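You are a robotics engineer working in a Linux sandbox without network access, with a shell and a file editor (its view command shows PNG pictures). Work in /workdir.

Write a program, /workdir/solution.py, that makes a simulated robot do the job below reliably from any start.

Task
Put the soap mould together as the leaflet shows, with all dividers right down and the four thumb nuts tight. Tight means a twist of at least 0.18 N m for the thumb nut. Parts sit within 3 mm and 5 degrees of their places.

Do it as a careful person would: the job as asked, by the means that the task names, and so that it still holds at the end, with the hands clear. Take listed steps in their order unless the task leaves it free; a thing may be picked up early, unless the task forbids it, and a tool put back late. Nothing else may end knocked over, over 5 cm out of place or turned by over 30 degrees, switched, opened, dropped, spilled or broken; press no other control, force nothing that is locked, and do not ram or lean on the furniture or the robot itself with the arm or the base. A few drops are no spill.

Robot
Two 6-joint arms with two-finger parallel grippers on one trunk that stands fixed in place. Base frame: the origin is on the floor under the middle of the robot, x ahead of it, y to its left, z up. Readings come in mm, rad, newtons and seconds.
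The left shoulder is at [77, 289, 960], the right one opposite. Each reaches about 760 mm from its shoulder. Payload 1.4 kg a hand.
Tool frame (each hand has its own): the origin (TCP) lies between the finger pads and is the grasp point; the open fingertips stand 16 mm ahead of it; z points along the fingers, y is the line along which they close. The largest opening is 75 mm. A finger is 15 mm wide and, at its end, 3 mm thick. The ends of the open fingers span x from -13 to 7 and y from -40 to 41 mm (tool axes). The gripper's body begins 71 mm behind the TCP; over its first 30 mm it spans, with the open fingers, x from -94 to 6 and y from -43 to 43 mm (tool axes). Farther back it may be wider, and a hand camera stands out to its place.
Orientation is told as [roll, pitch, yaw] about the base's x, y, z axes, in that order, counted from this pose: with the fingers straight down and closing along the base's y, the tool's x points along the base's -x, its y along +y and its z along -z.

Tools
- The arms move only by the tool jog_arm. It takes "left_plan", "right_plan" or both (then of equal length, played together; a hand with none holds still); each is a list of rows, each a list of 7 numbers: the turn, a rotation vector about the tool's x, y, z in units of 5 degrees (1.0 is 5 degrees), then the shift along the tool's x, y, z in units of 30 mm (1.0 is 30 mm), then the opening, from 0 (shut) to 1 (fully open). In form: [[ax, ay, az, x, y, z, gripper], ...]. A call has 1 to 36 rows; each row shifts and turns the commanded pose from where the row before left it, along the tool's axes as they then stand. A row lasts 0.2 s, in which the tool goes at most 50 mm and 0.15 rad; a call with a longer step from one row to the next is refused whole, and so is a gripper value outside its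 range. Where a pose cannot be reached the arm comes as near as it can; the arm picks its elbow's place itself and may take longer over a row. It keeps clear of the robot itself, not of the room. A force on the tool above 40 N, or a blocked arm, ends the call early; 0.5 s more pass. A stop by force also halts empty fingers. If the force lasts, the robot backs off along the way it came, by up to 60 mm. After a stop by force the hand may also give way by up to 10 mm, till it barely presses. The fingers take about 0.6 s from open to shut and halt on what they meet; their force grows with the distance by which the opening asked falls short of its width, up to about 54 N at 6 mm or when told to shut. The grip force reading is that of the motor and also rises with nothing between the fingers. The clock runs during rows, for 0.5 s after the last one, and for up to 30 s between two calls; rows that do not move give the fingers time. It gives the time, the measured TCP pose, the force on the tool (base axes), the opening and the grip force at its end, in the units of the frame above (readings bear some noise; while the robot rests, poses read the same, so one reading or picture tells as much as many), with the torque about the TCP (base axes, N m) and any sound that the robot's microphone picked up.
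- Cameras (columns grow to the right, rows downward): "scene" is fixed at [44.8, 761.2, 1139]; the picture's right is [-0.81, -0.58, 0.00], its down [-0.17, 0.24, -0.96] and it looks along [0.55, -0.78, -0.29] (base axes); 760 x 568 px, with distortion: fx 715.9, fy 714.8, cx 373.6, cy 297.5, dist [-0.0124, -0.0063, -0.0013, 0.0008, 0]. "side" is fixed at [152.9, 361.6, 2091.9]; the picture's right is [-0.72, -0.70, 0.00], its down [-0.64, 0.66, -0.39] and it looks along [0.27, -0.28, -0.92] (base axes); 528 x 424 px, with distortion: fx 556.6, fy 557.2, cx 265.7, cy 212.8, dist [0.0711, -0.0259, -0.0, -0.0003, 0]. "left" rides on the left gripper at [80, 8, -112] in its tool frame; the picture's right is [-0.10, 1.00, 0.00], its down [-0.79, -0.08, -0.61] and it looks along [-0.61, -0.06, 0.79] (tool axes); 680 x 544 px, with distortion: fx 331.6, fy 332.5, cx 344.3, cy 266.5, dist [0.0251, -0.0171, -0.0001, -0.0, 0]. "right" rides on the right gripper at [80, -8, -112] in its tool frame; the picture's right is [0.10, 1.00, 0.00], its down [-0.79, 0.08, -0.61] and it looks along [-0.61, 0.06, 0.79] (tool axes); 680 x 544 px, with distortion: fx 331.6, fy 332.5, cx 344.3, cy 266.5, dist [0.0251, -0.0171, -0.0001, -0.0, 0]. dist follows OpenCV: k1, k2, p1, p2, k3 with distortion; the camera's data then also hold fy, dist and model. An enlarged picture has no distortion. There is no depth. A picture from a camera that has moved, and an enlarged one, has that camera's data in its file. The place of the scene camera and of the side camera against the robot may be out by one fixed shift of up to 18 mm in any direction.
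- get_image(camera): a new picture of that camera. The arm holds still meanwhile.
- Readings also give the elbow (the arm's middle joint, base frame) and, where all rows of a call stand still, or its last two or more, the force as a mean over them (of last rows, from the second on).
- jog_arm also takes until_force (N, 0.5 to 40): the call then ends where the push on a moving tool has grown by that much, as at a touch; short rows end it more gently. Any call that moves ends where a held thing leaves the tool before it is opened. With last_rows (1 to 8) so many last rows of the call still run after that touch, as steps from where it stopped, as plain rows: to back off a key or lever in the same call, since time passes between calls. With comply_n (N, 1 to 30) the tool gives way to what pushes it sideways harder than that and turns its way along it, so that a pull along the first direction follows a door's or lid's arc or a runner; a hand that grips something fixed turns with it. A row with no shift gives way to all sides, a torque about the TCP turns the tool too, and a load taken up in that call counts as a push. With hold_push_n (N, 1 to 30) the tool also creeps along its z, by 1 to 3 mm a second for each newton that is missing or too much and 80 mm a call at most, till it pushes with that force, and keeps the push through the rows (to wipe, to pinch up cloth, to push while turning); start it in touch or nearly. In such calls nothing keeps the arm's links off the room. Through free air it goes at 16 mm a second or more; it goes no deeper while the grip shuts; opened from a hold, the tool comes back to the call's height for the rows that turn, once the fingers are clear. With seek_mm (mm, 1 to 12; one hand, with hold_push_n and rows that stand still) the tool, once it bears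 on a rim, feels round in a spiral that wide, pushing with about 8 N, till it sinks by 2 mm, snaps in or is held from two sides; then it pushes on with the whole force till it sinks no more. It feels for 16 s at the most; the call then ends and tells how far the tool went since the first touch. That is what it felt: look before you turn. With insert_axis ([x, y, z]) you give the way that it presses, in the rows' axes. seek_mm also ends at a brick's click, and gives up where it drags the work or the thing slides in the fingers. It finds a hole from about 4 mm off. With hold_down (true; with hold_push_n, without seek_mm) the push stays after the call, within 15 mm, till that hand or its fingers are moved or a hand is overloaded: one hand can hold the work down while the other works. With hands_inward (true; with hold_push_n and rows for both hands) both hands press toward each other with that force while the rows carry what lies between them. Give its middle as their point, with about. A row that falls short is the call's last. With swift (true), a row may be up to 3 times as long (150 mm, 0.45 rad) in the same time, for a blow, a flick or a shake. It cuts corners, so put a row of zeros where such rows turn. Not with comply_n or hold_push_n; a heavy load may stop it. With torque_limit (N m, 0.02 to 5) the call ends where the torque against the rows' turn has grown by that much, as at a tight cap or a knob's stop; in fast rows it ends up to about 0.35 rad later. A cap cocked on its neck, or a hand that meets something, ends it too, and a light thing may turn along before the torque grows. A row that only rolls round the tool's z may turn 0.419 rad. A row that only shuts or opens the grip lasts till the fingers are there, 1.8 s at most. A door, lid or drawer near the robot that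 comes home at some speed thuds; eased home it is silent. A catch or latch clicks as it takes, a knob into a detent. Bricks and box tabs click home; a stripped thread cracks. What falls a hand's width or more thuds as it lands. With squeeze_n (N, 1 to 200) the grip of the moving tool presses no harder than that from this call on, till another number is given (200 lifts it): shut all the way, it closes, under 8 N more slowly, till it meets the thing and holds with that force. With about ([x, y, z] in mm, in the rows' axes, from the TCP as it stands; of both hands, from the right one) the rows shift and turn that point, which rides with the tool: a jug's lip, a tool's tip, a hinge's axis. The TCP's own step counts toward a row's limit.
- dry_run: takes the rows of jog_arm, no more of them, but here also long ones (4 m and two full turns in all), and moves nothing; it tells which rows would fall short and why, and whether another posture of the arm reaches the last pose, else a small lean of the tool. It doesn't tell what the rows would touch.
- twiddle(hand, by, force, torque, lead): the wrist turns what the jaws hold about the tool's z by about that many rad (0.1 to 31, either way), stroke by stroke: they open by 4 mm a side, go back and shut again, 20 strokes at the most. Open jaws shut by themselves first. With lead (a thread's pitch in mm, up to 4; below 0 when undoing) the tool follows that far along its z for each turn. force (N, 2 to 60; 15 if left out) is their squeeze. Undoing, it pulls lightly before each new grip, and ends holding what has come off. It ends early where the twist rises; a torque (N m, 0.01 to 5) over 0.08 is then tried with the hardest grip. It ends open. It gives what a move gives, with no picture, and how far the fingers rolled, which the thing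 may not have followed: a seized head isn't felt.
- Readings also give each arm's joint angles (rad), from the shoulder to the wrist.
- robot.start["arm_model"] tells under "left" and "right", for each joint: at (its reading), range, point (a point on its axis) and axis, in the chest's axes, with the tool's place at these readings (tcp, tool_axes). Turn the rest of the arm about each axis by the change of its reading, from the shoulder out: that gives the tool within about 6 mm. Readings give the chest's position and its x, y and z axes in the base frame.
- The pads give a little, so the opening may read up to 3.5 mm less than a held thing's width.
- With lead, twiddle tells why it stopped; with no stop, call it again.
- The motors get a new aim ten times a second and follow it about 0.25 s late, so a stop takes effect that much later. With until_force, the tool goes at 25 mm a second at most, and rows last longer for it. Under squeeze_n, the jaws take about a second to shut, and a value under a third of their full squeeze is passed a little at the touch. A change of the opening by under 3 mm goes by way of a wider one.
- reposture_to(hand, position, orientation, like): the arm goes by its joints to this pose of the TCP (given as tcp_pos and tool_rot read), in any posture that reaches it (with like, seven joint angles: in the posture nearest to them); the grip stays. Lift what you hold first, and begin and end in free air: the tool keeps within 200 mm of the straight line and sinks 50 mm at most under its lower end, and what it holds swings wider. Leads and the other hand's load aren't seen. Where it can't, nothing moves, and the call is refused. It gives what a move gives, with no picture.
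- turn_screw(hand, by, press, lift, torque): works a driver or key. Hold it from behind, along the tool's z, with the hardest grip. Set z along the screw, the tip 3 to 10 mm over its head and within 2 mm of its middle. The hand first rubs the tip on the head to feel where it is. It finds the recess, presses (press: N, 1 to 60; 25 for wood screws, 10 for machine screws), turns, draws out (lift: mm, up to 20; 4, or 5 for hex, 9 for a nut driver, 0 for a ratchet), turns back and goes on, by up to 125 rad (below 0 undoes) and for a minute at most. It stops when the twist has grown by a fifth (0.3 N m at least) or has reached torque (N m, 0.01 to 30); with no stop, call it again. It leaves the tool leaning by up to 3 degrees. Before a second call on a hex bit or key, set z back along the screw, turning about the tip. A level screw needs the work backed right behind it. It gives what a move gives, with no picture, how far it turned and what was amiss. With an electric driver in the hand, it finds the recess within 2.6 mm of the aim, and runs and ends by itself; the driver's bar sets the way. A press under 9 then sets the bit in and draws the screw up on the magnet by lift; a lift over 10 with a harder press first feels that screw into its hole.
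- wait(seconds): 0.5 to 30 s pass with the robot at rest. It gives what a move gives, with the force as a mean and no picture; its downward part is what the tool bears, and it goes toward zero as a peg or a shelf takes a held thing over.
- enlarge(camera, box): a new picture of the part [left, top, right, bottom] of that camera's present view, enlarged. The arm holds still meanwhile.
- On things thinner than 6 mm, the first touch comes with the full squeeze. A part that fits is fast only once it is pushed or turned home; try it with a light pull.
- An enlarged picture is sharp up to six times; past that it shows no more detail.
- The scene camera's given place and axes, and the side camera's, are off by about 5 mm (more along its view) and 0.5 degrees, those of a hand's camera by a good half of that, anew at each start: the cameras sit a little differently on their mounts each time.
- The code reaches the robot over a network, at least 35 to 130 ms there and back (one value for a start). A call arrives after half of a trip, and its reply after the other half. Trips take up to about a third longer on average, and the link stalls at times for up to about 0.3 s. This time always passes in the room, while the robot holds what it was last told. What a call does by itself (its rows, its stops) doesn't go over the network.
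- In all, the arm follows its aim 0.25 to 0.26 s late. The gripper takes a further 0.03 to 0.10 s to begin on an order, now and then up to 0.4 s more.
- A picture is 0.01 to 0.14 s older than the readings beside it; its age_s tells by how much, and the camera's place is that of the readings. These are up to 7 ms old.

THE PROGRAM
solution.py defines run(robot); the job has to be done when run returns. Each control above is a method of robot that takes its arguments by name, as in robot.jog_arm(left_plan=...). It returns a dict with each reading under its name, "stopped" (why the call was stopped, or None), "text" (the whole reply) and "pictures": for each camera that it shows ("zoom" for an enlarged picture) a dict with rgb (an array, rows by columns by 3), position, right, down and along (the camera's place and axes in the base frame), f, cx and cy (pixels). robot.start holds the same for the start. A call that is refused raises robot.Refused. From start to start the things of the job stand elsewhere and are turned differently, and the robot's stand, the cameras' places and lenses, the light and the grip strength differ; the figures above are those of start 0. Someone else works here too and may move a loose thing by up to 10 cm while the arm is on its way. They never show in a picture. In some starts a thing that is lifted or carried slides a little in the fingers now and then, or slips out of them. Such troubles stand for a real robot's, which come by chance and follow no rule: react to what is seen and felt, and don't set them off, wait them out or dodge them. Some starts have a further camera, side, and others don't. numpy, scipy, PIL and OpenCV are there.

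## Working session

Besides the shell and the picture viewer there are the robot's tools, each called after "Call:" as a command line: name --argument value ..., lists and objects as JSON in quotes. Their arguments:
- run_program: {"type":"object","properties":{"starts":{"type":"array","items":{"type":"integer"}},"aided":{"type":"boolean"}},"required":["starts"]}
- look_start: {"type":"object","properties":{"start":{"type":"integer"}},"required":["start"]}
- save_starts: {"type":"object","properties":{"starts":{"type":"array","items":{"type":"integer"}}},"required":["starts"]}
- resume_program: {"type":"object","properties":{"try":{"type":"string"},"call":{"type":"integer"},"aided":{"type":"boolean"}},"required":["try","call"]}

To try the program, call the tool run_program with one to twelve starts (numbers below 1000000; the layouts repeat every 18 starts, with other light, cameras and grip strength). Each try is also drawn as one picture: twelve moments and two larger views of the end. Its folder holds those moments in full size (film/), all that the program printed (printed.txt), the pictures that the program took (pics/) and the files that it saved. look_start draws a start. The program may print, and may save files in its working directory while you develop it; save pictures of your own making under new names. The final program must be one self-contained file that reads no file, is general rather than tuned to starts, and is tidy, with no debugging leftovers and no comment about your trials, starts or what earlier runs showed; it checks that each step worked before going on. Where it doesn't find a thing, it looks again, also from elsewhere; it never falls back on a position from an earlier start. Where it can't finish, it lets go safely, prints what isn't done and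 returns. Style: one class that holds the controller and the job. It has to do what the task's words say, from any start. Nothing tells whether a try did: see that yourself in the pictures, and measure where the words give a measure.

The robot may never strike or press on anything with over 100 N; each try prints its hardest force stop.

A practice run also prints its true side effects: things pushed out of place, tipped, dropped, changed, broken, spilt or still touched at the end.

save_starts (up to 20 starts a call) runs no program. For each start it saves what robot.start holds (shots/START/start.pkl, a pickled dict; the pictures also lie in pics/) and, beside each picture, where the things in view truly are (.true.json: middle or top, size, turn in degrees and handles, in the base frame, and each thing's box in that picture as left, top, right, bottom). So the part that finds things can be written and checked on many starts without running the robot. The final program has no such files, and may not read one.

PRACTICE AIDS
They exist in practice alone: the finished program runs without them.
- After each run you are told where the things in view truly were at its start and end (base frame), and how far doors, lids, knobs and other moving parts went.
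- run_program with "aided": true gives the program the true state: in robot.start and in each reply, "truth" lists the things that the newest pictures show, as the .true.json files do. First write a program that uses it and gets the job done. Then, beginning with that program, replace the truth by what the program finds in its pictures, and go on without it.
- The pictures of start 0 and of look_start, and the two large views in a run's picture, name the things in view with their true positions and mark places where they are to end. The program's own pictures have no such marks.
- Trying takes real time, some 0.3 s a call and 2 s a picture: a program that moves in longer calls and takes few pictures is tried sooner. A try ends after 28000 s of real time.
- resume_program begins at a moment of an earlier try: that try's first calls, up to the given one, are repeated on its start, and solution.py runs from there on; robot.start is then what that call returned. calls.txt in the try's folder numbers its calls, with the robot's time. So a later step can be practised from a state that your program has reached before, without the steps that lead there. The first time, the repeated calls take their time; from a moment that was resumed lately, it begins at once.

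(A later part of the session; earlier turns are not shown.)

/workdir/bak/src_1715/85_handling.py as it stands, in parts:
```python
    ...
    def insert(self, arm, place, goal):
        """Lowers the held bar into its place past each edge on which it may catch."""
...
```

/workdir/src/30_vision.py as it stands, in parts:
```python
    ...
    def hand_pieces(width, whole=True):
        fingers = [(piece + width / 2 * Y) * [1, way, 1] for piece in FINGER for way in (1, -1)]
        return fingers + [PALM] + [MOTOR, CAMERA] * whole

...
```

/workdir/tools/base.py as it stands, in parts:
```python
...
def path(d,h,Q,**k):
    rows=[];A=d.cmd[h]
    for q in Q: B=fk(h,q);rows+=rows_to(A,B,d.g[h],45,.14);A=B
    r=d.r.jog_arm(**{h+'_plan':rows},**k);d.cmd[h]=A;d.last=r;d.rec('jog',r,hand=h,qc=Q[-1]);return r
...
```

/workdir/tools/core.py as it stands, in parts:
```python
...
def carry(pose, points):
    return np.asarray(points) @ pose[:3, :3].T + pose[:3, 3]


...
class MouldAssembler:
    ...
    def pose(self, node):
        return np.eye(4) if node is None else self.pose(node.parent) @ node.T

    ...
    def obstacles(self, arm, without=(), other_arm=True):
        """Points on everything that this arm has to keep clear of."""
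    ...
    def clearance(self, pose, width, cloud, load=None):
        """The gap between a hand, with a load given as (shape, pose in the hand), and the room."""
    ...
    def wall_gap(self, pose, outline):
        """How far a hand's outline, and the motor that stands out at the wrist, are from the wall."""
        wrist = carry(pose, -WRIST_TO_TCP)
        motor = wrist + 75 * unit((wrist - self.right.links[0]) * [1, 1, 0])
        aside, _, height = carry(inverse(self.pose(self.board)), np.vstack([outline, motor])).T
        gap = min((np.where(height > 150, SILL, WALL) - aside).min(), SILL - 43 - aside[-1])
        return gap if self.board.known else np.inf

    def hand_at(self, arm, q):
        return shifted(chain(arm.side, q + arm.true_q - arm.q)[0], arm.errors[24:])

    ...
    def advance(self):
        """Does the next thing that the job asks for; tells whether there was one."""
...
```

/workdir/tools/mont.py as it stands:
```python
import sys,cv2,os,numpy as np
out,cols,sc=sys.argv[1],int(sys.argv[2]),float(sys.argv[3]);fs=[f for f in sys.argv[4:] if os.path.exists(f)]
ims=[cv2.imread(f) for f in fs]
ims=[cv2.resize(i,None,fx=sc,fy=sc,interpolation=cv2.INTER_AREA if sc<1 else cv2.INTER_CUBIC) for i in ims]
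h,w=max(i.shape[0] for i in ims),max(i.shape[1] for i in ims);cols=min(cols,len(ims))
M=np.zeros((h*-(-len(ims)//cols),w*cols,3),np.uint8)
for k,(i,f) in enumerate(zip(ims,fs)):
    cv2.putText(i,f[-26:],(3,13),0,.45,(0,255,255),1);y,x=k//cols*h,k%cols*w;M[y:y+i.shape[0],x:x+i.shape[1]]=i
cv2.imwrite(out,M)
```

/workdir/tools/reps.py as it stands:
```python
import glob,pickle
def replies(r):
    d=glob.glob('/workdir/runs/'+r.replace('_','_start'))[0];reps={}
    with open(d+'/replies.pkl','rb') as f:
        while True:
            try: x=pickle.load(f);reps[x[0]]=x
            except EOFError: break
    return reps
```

```bash
cd /workdir && cat > tools/t51.py <<'EOF'
import sys;sys.path.insert(0,'/workdir/tools')
from rep import *
r=sys.argv[1];a=load(r,int(sys.argv[2]))
class Stop(Exception): pass
def route(arm,goal):
    cloud, width = a.obstacles(arm), max(arm.width, arm.opening)
    load = arm.holding and (arm.holding.shape, arm.holding.T)
    print(arm.name,'from',arm.q.round(2),'to',goal.round(2),a.hand_at(arm,goal)[:3,3].round())
    for s in np.linspace(0,1,12):
        q=arm.q+s*(goal-arm.q)+np.array([0,-.2,0,.2,0,0])*(0<s<1);T=a.hand_at(arm,q)
        out=np.vstack([carry(T,np.vstack(a.hand_pieces(width)))]+([carry(T@load[1],load[0].corners)] if load else []))
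        print(T[:3,3].round(),round(a.clearance(T,width,cloud,load)),'wall',round(a.wall_gap(T,out)))
    raise Stop
a.route=route
try: a.advance()
except Stop: pass
print(a.pose(a.board)[:3,3])
EOF
python3 tools/t51.py 022_51 56; grep -B3 'no free way' runs/022_start40*/log.txt | cut -c1-150
```

```text
right from [-0.2   0.53  1.52  0.95  1.72  1.4 ] to [ 0.12  0.99  0.98  1.03  1.36 -1.42] [ 563. -255.  808.]
[ 464. -366.  875.] 6 wall 6
[ 426. -345.  946.] 13 wall 13
[ 428. -336.  944.] 21 wall 21
[ 432. -329.  942.] 34 wall 34
[ 437. -323.  939.] 52 wall 52
[ 444. -319.  936.] 76 wall 76
[ 455. -314.  931.] 89 wall 89
[ 468. -308.  926.] 63 wall 63
[ 483. -301.  920.] 43 wall 43
[ 499. -290.  913.] 34 wall 34
[ 517. -276.  906.] 37 wall 37
[ 563. -255.  808.] 15 wall 57
[537.21  78.45 745.86]
61 149.7 gripped 21.4 [-0.34  0.02 -0.84 -0.   -0.    0.  ]
62 151.7   go r 6 [ 0 -4  6  4  0 -1] [  0  -8 -20  28   0   0] [-1.6  0.7  0.3]
62 saved step
62 151.7 SETBACK there is no free way for the right arm
```

```bash
cd /workdir && python3 tools/ctx.py 022_47 13 31 | cut -c1-150; python3 tools/ctx.py 022_47 244 256 | cut -c1-200;  python3 tools/ctx.py 022_47 275 325 | grep -E 'seen|lowered|pressed|SETB|look' | cut -c1-150 | head -50
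```

```text
13 38 l 22 op26  -> [384  44 855] w 26.1 g 0.1 F [-7  7  0] 
      14 look left ba 0.88/253
15 43 r 23 op26  -> [ 603 -113  849] w 26.1 g 0.0 F [-8 -4  1] 
      16 look right ba 0.96/247
17 46 l 9 op26  -> [381  43 810] w 26.1 g 0.2 F [0 1 3] 
18 48 r 9 op26  -> [ 628 -104  815] w 26.1 g 0.0 F [-14  -5   1] 
19 51 l 2 op0 18 -> [380  42 808] w 5.4 g 17.6 F [ 4 -1  5] 
19 51 r 2 op0 18 -> [ 630 -104  816] w 5.4 g 17.3 F [-10  -4   1] 
      19 studs 5.4 5.4
20 58 l 32 op0  -> [479 147 806] w 5.7 g 19.0 F [-14   5   1] 
20 58 r 32 op0  -> [ 354 -102  816] w 5.7 g 19.7 F [ 6 -1  0] 
21 60 l 4 op0  -> [484 147 809] w 5.7 g 19.0 F [-17   6  -1] 
21 60 r 4 op0  -> [349 -98 815] w 5.7 g 20.8 F [ 6 -2  0] 
22 61 l 3 op26  -> [487 146 803] w 25.5 g 0.0 F [10 -4  0] 
22 61 r 3 op26  -> [346 -95 815] w 25.8 g 0.1 F [-2 -1  0] 
      22 SETBACK a pose is out of the reach of the left arm
23 63 l 10 op26  -> [468 152 861] w 25.5 g 0.0 F [11 -5  0] 
24 66 r 10 op26  -> [346 -94 874] w 25.8 g 0.0 F [ 1 -1 -4] 
25 68 l 8 op26  -> [478 148 856] w 25.5 g 0.0 F [12 -5  0] 
      26 look left ba 0.96/249
27 72 r 15 op26  -> [ 348 -102  852] w 25.8 g 0.0 F [-7 -3 -1] 
      28 look right ba 0.87/291
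29 75 l 9 op26  -> [474 152 809] w 25.5 g 0.0 F [-2  0  3] 
30 78 r 9 op26  -> [351 -99 808] w 25.8 g 0.1 F [1 1 3] 
31 80 l 2 op0 18 -> [474 153 809] w 5.4 g 17.3 F [-1  0  3] 
31 80 r 2 op0 18 -> [ 351 -101  806] w 5.4 g 17.3 F [0 1 4] 
      31 studs 5.4 5.4
      31 SETBACK a pose is out of the reach of the left arm
244 570 r 7 op0  -> [ 461 -295  813] w 24.3 g 55.0 F [-2  0 -5] 
245 580 r 36 op0  -> [386 246 834] w 24.3 g 55.2 F [-4 -8  1] 
246 581 r 5 op0  -> [388 249 806] w 24.3 g 54.9 F [ -3 -10   1] 
247 584 r 9 op0  -> [390 250 779] w 24.3 g 55.0 F [0 0 4] 
248 584 r 2 op43  -> [391 250 780] w 43.2 g 0.0 F [-1 -1  0] 
249 587 r 7 op43  -> [361 240 810] w 43.2 g 0.0 F [ 6 14 -2] 
      250 look right
      250 reconsider [0.9 0.89 0.5 0.38 0.26 0.41 0.4 0.29 0.32 0.36 0.39 0.31 0.29 0.26 0.24 0.26 0.3 0.31 0.33] [ 0 0 178 48 46 43 41 42 42 48 49 87 86 94 91 88 89 92 92]
      250 plan nut left True 0.8 0.0 [-0.62 0. 4.8 ] 0.26
251 596 r 35 op43  -> [ 300 -330 1000] w 43.2 g 0.0 F [5 0 3] 
252 600 l 17 op43  -> [400 232 814] w 43.2 g 0.2 F [0 1 3] 
      253 look left nu 0.00/31
      253 reconsider [0. 0. 0. 0. 0. 0. 0. 0. 0. 0. 0. 0. 0. 0. 0. 0. 0. 0. 0.] [ 0 0 -9223372036854775808 43 43 43 43 43 43 43
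      254 look left ba 0.69/46 SHAKEN base table left
      254 trials nut 0.17 [447.5 187.5] [0.2 0.11 0.07 0.13 0.09 0.3 0.28 0.32 0.29 0.16 0.24 0.08 0.05 0.22 0.12 0.29 0.18 0.13]
      254 trials nut 0.14 [415. 197.5] [0.07 0.06 0.14 0.14 0. 0.06 0.03 0.02 0.14 0.16 0.06 0.12 0.11 0.11 0.38 0.09 0.12 0.14]
      254 SETBACK the nut is not where it was
255 605 l 10 op43  -> [402 231 876] w 43.2 g 0.1 F [ 0  2 -5] 
256 609 l 16 op0  -> [ 330  129 1044] w 0.0 g 27.7 F [ 0  0 -3] 
256 609 r 16 op0  -> [ 330 -129 1037] w 0.0 g 42.3 F [-4 -5 -6] 
      278 look left nu 0.91/19 ba 0.68/61
      278 look right ba 0.64/21
      278 seen [[1.5, 4.6, 43.4], [1.5, 4.5, 43.2]] [ 0.35 -0.14 0.17 -0.01 -0.01 0. ]
      279 lowered [18.5 18.5] [0. 0. 0.] [[1.6, 0.6, 19.3], [1.6, 0.6, 19.2]]
      280 lowered [32.5 32.5] [0. 0. 0.] [[1.4, 2.7, 32.9], [1.4, 2.8, 32.9]]
      281 lowered [18.5 18.5] [0. 0. 0.] [[0.4, 0.4, 20.3], [0.4, 0.5, 20.2]]
      283 look left nu 0.91/19 ba 0.75/76
      283 look right ba 0.66/21
      283 seen [[0.7, 0.8, 20.9], [0.7, 0.9, 20.8]] [ 0.35 -0.22 0.23 -0.02 -0.01 -0. ]
      284 lowered [2.5 2.5] [-0.01 0.03 0.05] [[0.2, 0.0, 5.4], [0.2, 0.1, 5.4]]
      286 look left nu 0.92/19 ba 0.51/73 lo 0.62/17 SHAKEN base table left right
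      286 look right ba 0.32/16 SHAKEN base table left right
      286 seen [[-0.0, 2.0, 5.9], [-0.0, 2.2, 5.9]] [ 0.38 -0.21 0.23 -0.02 -0.01 -0. ]
      287 lowered [18.5 18.5] [-0.17 -0.14 -0.14] [[0.0, 3.0, 19.3], [0.0, 3.0, 19.3]]
      288 lowered [2.5 2.5] [-0.17 -0.14 -0.14] [[0.4, 1.9, 5.9], [0.4, 1.9, 5.9]]
      290 look left nu 0.92/19 ba 0.56/76 lo 0.51/17 SHAKEN base table left right
      290 look right ba 0.25/15 sh 0.63/26 SHAKEN base table left right
      290 seen [[0.3, 2.5, 5.9], [0.3, 2.5, 5.9]] [ 0.44 -0.1 0.18 -0.02 -0. -0. ]
      291 lowered [18.5 18.5] [-0.41 -1.42 -1.39] [[1.2, 2.4, 19.6], [1.2, 2.4, 19.6]]
      292 lowered [2.5 2.5] [-0.41 -1.42 -1.39] [[-0.1, -2.3, 8.4], [-0.1, -2.3, 8.4]]
      293 pressed [[0.2, -1.9, 8.0], [0.2, -1.9, 8.0]]
      295 look left nu 0.92/19 ba 0.61/76 lo 0.69/20 SHAKEN base table left right
      295 look right ba 0.27/16 sh 0.68/25 SHAKEN base table left right
      295 seen [[0.9, -0.5, 8.8], [1.0, -0.3, 8.8]] [ 0.47 -0.07 0.13 -0.03 -0. -0. ]
      296 lowered [18.5 18.5] [-0.63 -0.12 -0.09] [[1.8, 1.6, 18.4], [1.8, 1.7, 18.4]]
      297 lowered [2.5 2.5] [-0.63 -0.12 -0.09] [[0.1, -1.0, 9.1], [0.1, -0.9, 9.0]]
      298 pressed [[0.1, -0.6, 8.8], [0.1, -0.5, 8.8]]
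      300 look left nu 0.92/19 ba 0.63/78
      300 look right ba 0.33/17 sh 0.73/24
      300 seen [[0.2, -1.2, 8.8], [0.2, -1.2, 8.8]] [ 0.46 -0.12 0.18 -0.03 -0. -0. ]
      301 lowered [18.5 18.5] [-1.21 0.34 0.55] [[1.4, 2.1, 18.6], [1.4, 2.3, 18.6]]
      302 lowered [2.5 2.5] [-1.21 0.34 0.55] [[-0.4, -0.5, 8.6], [-0.4, -0.3, 8.6]]
      303 pressed [[-0.2, -0.3, 8.4], [-0.2, -0.1, 8.4]]
      305 look left nu 0.91/19 ba 0.66/77
      305 look right ba 0.32/21 sh 0.73/23
      305 seen [[-0.7, -0.5, 8.6], [-0.7, -0.3, 8.6]] [ 0.39 -0.21 0.25 -0.03 -0. -0. ]
      306 lowered [18.5 18.5] [-1.14 1.22 1.15] [[1.8, 4.1, 19.8], [1.8, 4.1, 19.7]]
      307 lowered [2.5 2.5] [-1.14 1.22 1.15] [[-1.7, -2.5, 8.6], [-1.7, -2.5, 8.7]]
      308 pressed [[-1.5, -2.1, 8.3], [-1.5, -2.1, 8.4]]
      310 look left nu 0.92/19 ba 0.66/79
      310 look right ba 0.39/28
      310 seen [[-1.8, -2.6, 8.5], [-1.8, -2.6, 8.6]] [ 0.37 -0.25 0.29 -0.03 0. -0. ]
      311 lowered [18.5 18.5] [-0.37 3. 2.93] [[1.6, 4.2, 20.1], [1.6, 4.2, 20.1]]
      312 lowered [2.5 2.5] [-0.37 3. 2.93] [[0.2, 2.1, 6.0], [0.2, 2.1, 6.0]]
      314 look left nu 0.91/19 ba 0.65/77 lo 0.62/17 sh 0.73/21 SHAKEN base table left right
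      314 look right ba 0.46/27 sh 0.62/21 SHAKEN base table left right
      314 seen [[0.5, 2.4, 5.7], [0.5, 2.4, 5.7]] [ 0.47 -0.14 0.2 -0.03 0. -0. ]
      314 SETBACK the nut does not go in
      319 look left nu 0.91/19 ba 0.60/75 SHAKEN base table left right
      319 look right ba 0.57/33 sh 0.63/34 SHAKEN base table left right
```

```bash
cd /workdir && d=$(ls -d runs/022_start47*); python3 tools/mont.py v/m.jpg 3 0.75 $d/o0250_r.jpg $d/o0253_l.jpg $d/o0254_l.jpg $d/o0283_l.jpg $d/o0283_r.jpg $d/o0286_r.jpg
```

```text
(no output)
```

View /workdir/v/m.jpg

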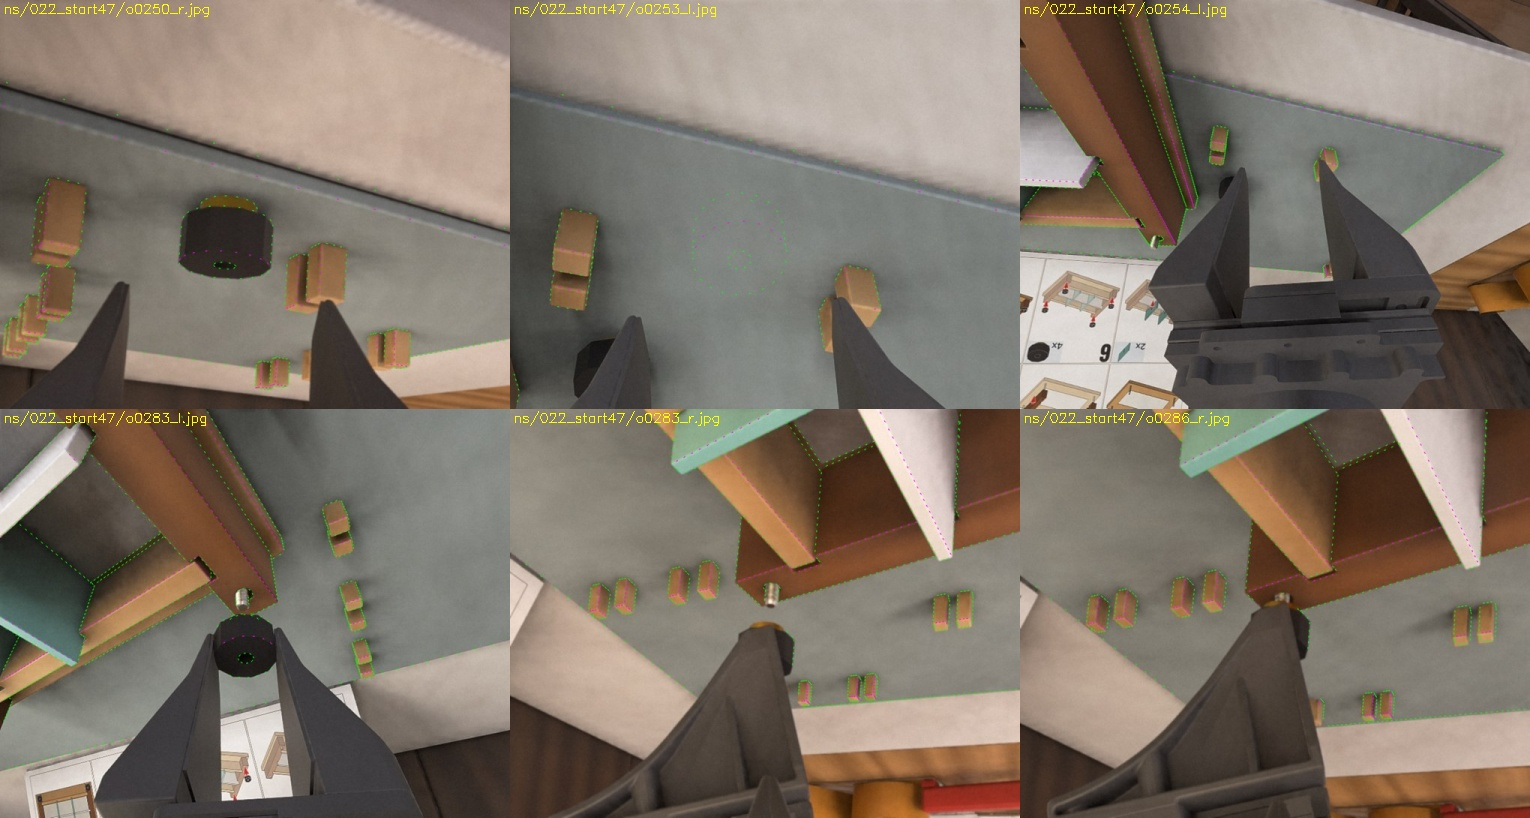

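```bash
cd /workdir && python3 tools/ctx.py 022_49 426 472 r | cut -c1-140 | head -70; grep -E ' nut [0-9-]' runs/022_start49*/log.txt | cut -c1-120 | sed -E 's/(\.[0-9]{2})[0-9]+/\1/g'
```

```text
      426 look right nu 0.92/19 ba 0.75/19
      426 look left ba 0.83/90 en 0.71/65
      426 seen [[0.1, 0.1, 6.3], [0.1, 0.1, 6.3]] [-0.49 -0.05 0.15 0. -0.01 0. ]
428 1090 r 2 op37  -> [345 156 840] w 36.9 g 0.1 F [0 1 0] 
429 1093 r 12 op37  -> [353 158 830] w 36.9 g 0.0 F [-6 -5  0] 
430 1099 r 24 op0 8 -> [336 162 829] w 25.8 g 9.8 F [ -6 -12   0] 
      430 stroke 25.8 0.1 [ 0.2 -1.76 -7.48]
431 1101 r 24 op37  -> [336 163 830] w 36.6 g 0.0 F [3 7 1] 
432 1103 r 23 op0 8 -> [331 155 828] w 25.5 g 11.4 F [-4 -3 -4] 
      432 stroke 25.5 0.08 [ 5.39 -9.1 -4.43]
433 1109 r 24 op37  -> [358 138 852] w 36.6 g 0.0 F [-10  -9   0] 
434 1116 r 24 op0 8 -> [343 140 844] w 0.0 g 0.1 F [ -4 -10  -1] 
      434 stroke 0.0 0.07 [22.93 3.81 12.25]
435 1122 r 24 op37  -> [356 140 852] w 36.9 g 0.1 F [-9 -9 -1] 
436 1129 r 24 op0 8 -> [345 143 848] w 0.0 g 0.0 F [-2 -8  0] 
      436 stroke 0.0 0.05 [20.09 5.8 16.66]
437 1135 r 24 op37  -> [355 140 851] w 36.9 g 0.1 F [ -9 -10  -1] 
438 1143 r 24 op0 8 -> [346 145 847] w 0.0 g 0.0 F [-2 -5  1] 
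      438 stroke 0.0 0.05 [18.43 7.49 15.18]
439 1148 r 24 op37  -> [356 140 850] w 36.9 g 0.0 F [-8 -9 -2] 
440 1156 r 24 op0 8 -> [345 143 844] w 0.0 g 0.2 F [-2 -7  0] 
      440 stroke 0.0 0.09 [20.56 6.19 13.57]
441 1161 r 16 op37  -> [352 140 858] w 36.9 g 0.0 F [0 1 2] 
      442 look right ba 0.84/24 SHAKEN base nut table right
      442 nut 5.75 (0.90, 32) [434.12 29.25] -1.44
443 1164 r 11 op37  -> [347 133 853] w 36.9 g 0.1 F [-9 -9 -2] 
444 1172 r 24 op0 8 -> [334 136 848] w 0.0 g 0.0 F [ -5 -13  -1] 
      444 stroke 0.0 0.06 [19.44 2.77 15.02]
445 1178 r 24 op37  -> [347 135 853] w 36.9 g 0.0 F [-9 -8  0] 
446 1185 r 24 op0 8 -> [334 135 848] w 0.0 g 0.1 F [ -4 -14  -1] 
      446 stroke 0.0 0.07 [20.62 2.66 15.74]
447 1191 r 24 op37  -> [347 134 852] w 36.9 g 0.0 F [-8 -7  0] 
448 1198 r 24 op0 8 -> [334 135 848] w 0.0 g 0.1 F [ -6 -14  -1] 
      448 stroke 0.0 0.05 [20.85 2.37 16.29]
449 1204 r 24 op37  -> [346 134 852] w 37.2 g 0.1 F [-10  -9  -1] 
450 1211 r 24 op0 8 -> [334 136 848] w 0.3 g 0.1 F [ -4 -12   0] 
      450 stroke 0.3 0.05 [19.98 2.79 16.47]
451 1217 r 24 op37  -> [345 133 851] w 37.2 g 0.0 F [-10  -9  -1] 
452 1224 r 24 op0 8 -> [334 136 848] w 0.0 g 45.8 F [ -5 -13  -1] 
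      452 stroke 0.0 0.06 [19.55 2.63 16.74]
453 1230 r 24 op37  -> [346 135 851] w 36.9 g 0.1 F [-9 -8 -2] 
454 1238 r 24 op0 8 -> [333 135 848] w 0.0 g 0.1 F [ -6 -15  -2] 
      454 stroke 0.0 0.09 [20.92 2.19 17.51]
455 1242 r 16 op37  -> [342 134 857] w 36.9 g 0.0 F [-2 -2  1] 
      456 look right ba 0.82/26
      456 nut 5.79 (0.92, 28) [433.81 30. ] -1.44
457 1245 r 10 op37  -> [348 134 854] w 36.9 g 0.0 F [-10  -9  -1] 
458 1252 r 24 op0 14 -> [334 137 848] w 0.0 g 4.4 F [ -4 -12  -1] 
      458 stroke 0.0 0.06 [19.68 3.04 15.61]
459 1258 r 24 op37  -> [346 135 854] w 36.9 g 0.0 F [-9 -8  0] 
460 1266 r 24 op0 14 -> [333 136 849] w 0.0 g 34.9 F [ -5 -14  -1] 
      460 stroke 0.0 0.07 [20.48 2.41 16.87]
461 1271 r 24 op37  -> [346 136 853] w 36.9 g 0.0 F [-9 -8  0] 
462 1279 r 24 op0 14 -> [333 137 848] w 0.0 g 34.0 F [ -6 -14  -1] 
      462 stroke 0.0 0.07 [19.49 2.06 16.64]
463 1284 r 24 op37  -> [345 136 854] w 36.9 g 0.2 F [-9 -8 -1] 
464 1292 r 24 op0 14 -> [333 137 848] w 0.0 g 33.0 F [ -5 -13  -1] 
      464 stroke 0.0 0.07 [19.37 2.61 16.8 ]
465 1298 r 24 op37  -> [346 136 852] w 36.9 g 0.1 F [-10  -9   0] 
466 1305 r 24 op0 14 -> [333 137 848] w 0.0 g 35.1 F [ -4 -11   0] 
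      466 stroke 0.0 0.07 [19.05 2.84 17.5 ]
467 1311 r 24 op37  -> [345 136 853] w 36.9 g 0.0 F [-10  -9  -1] 
468 1318 r 24 op0 14 -> [333 137 848] w 0.0 g 34.4 F [ -4 -13   0] 
      468 stroke 0.0 0.06 [19.27 2.56 17.71]
469 1322 r 16 op37  -> [341 136 859] w 36.9 g 0.1 F [-4 -2  1] 
      470 look right ba 0.81/26
      470 nut 5.87 (0.92, 32) [433.92 29.73] -1.44
471 1325 r 10 op37  -> [347 134 855] w 36.9 g 0.1 F [-8 -9 -1] 
472 1332 r 24 op0 14 -> [333 137 849] w 0.0 g 34.6 F [ -5 -14  -2] 
      472 stroke 0.0 0.07 [19.52 1.94 16.13]
12 18.6 trials nut 0.90 [ 547.5 -267.5] [0.93 0.82]
12 18.6 found nut 0.93
12 18.6 trials nut 0.89 [ 500. -375.] [0.94 0.82]
12 18.6 found nut 0.94
12 18.6 trials nut 0.85 [ 597.5 -422.5] [0.89 0.8 ]
12 18.6 found nut 0.89
12 18.6 flipped nut 0.34
12 18.6 flipped nut 2.69
12 18.6 trials nut 0.76 [ 492.5 -222.5] [0.79 0.67]
12 18.6 found nut 0.79
12 18.6 flipped nut 0.21
12 18.6 flipped nut 2.73
373 912.3 nut 3.09 (0.92, 33) [439.85  33.65] -1.48
387 999.5 nut 0.32 (0.92, 33) [439.45  33.67] -1.48
391 1015.2 nut 0.36 (0.92, 33) [439.17  33.84] -1.48
442 1161.0 nut 5.75 (0.90, 32) [434.12  29.25] -1.44
456 1241.8 nut 5.79 (0.92, 28) [433.81  30.  ] -1.44
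470 1322.0 nut 5.87 (0.92, 32) [433.92  29.73] -1.44
484 1402.0 nut 5.88 (0.91, 32) [433.92  29.97] -1.44
498 1482.8 nut 5.83 (0.91, 33) [433.79  29.92] -1.44
512 1563.0 nut 5.85 (0.88, 34) [433.72  29.84] -1.44
526 1643.2 nut 5.79 (0.88, 34) [433.53  29.55] -1.44
540 1724.1 nut 5.83 (0.88, 34) [433.59  29.71] -1.44
547 1740.7 nut 6.18 (0.86, 32) [434.28  28.48] -1.44
562 1829.2 nut 2.77 (0.91, 31) [434.19  28.18] -1.44
579 1916.3 nut 0.32 (0.90, 32) [434.02  28.86] -1.44
584 1935.5 nut 0.46 (0.90, 33) [434.19  29.02] -1.44
631 2073.9 nut 3.47 (0.91, 27) [434.66  29.08] -1.44
645 2145.3 nut 1.06 (0.90, 32) [434.63  28.9 ] -1.44
653 2181.8 nut -0.15 (0.91, 32) [435.24  28.48] -1.44
713 2359.8 nut 3.04 (0.16, 29) [423.08  23.65] -1.51
726 2379.2 trials nut 0.78 [412.5 -80. ] [0.36 0.35 0.4  0.35 0.31 0.33 0.35 0.36 0.34 0.31 0.41 0.34 0.36 0.29 0.4
726 2379.2 trials nut 0.75 [407.5  -2.5] [0.22 0.19 0.26 0.2  0.24 0.2  0.18 0.21 0.19 0.21 0.2  0.26 0.24 0.2  0.
726 2379.2 trials nut 0.74 [402.5  72.5] [0.28 0.22 0.21 0.25 0.2  0.21 0.22 0.17 0.22 0.19 0.23 0.31 0.18 0.2  0.2
726 2379.2 trials nut 0.50 [315.  417.5] [0.54 0.53 0.59 0.52 0.5  0.49 0.51 0.42 0.5  0.56 0.5  0.45 0.44 0.55 0.4
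726 2379.2 found nut 0.59
730 2390.7 trials nut 0.54 [350.  482.5] [0.7  0.68 0.51 0.58 0.73 0.52 0.69 0.   0.72 0.61 0.66 0.4  0.75 0.48 0.7
730 2390.7 found nut 0.75
```

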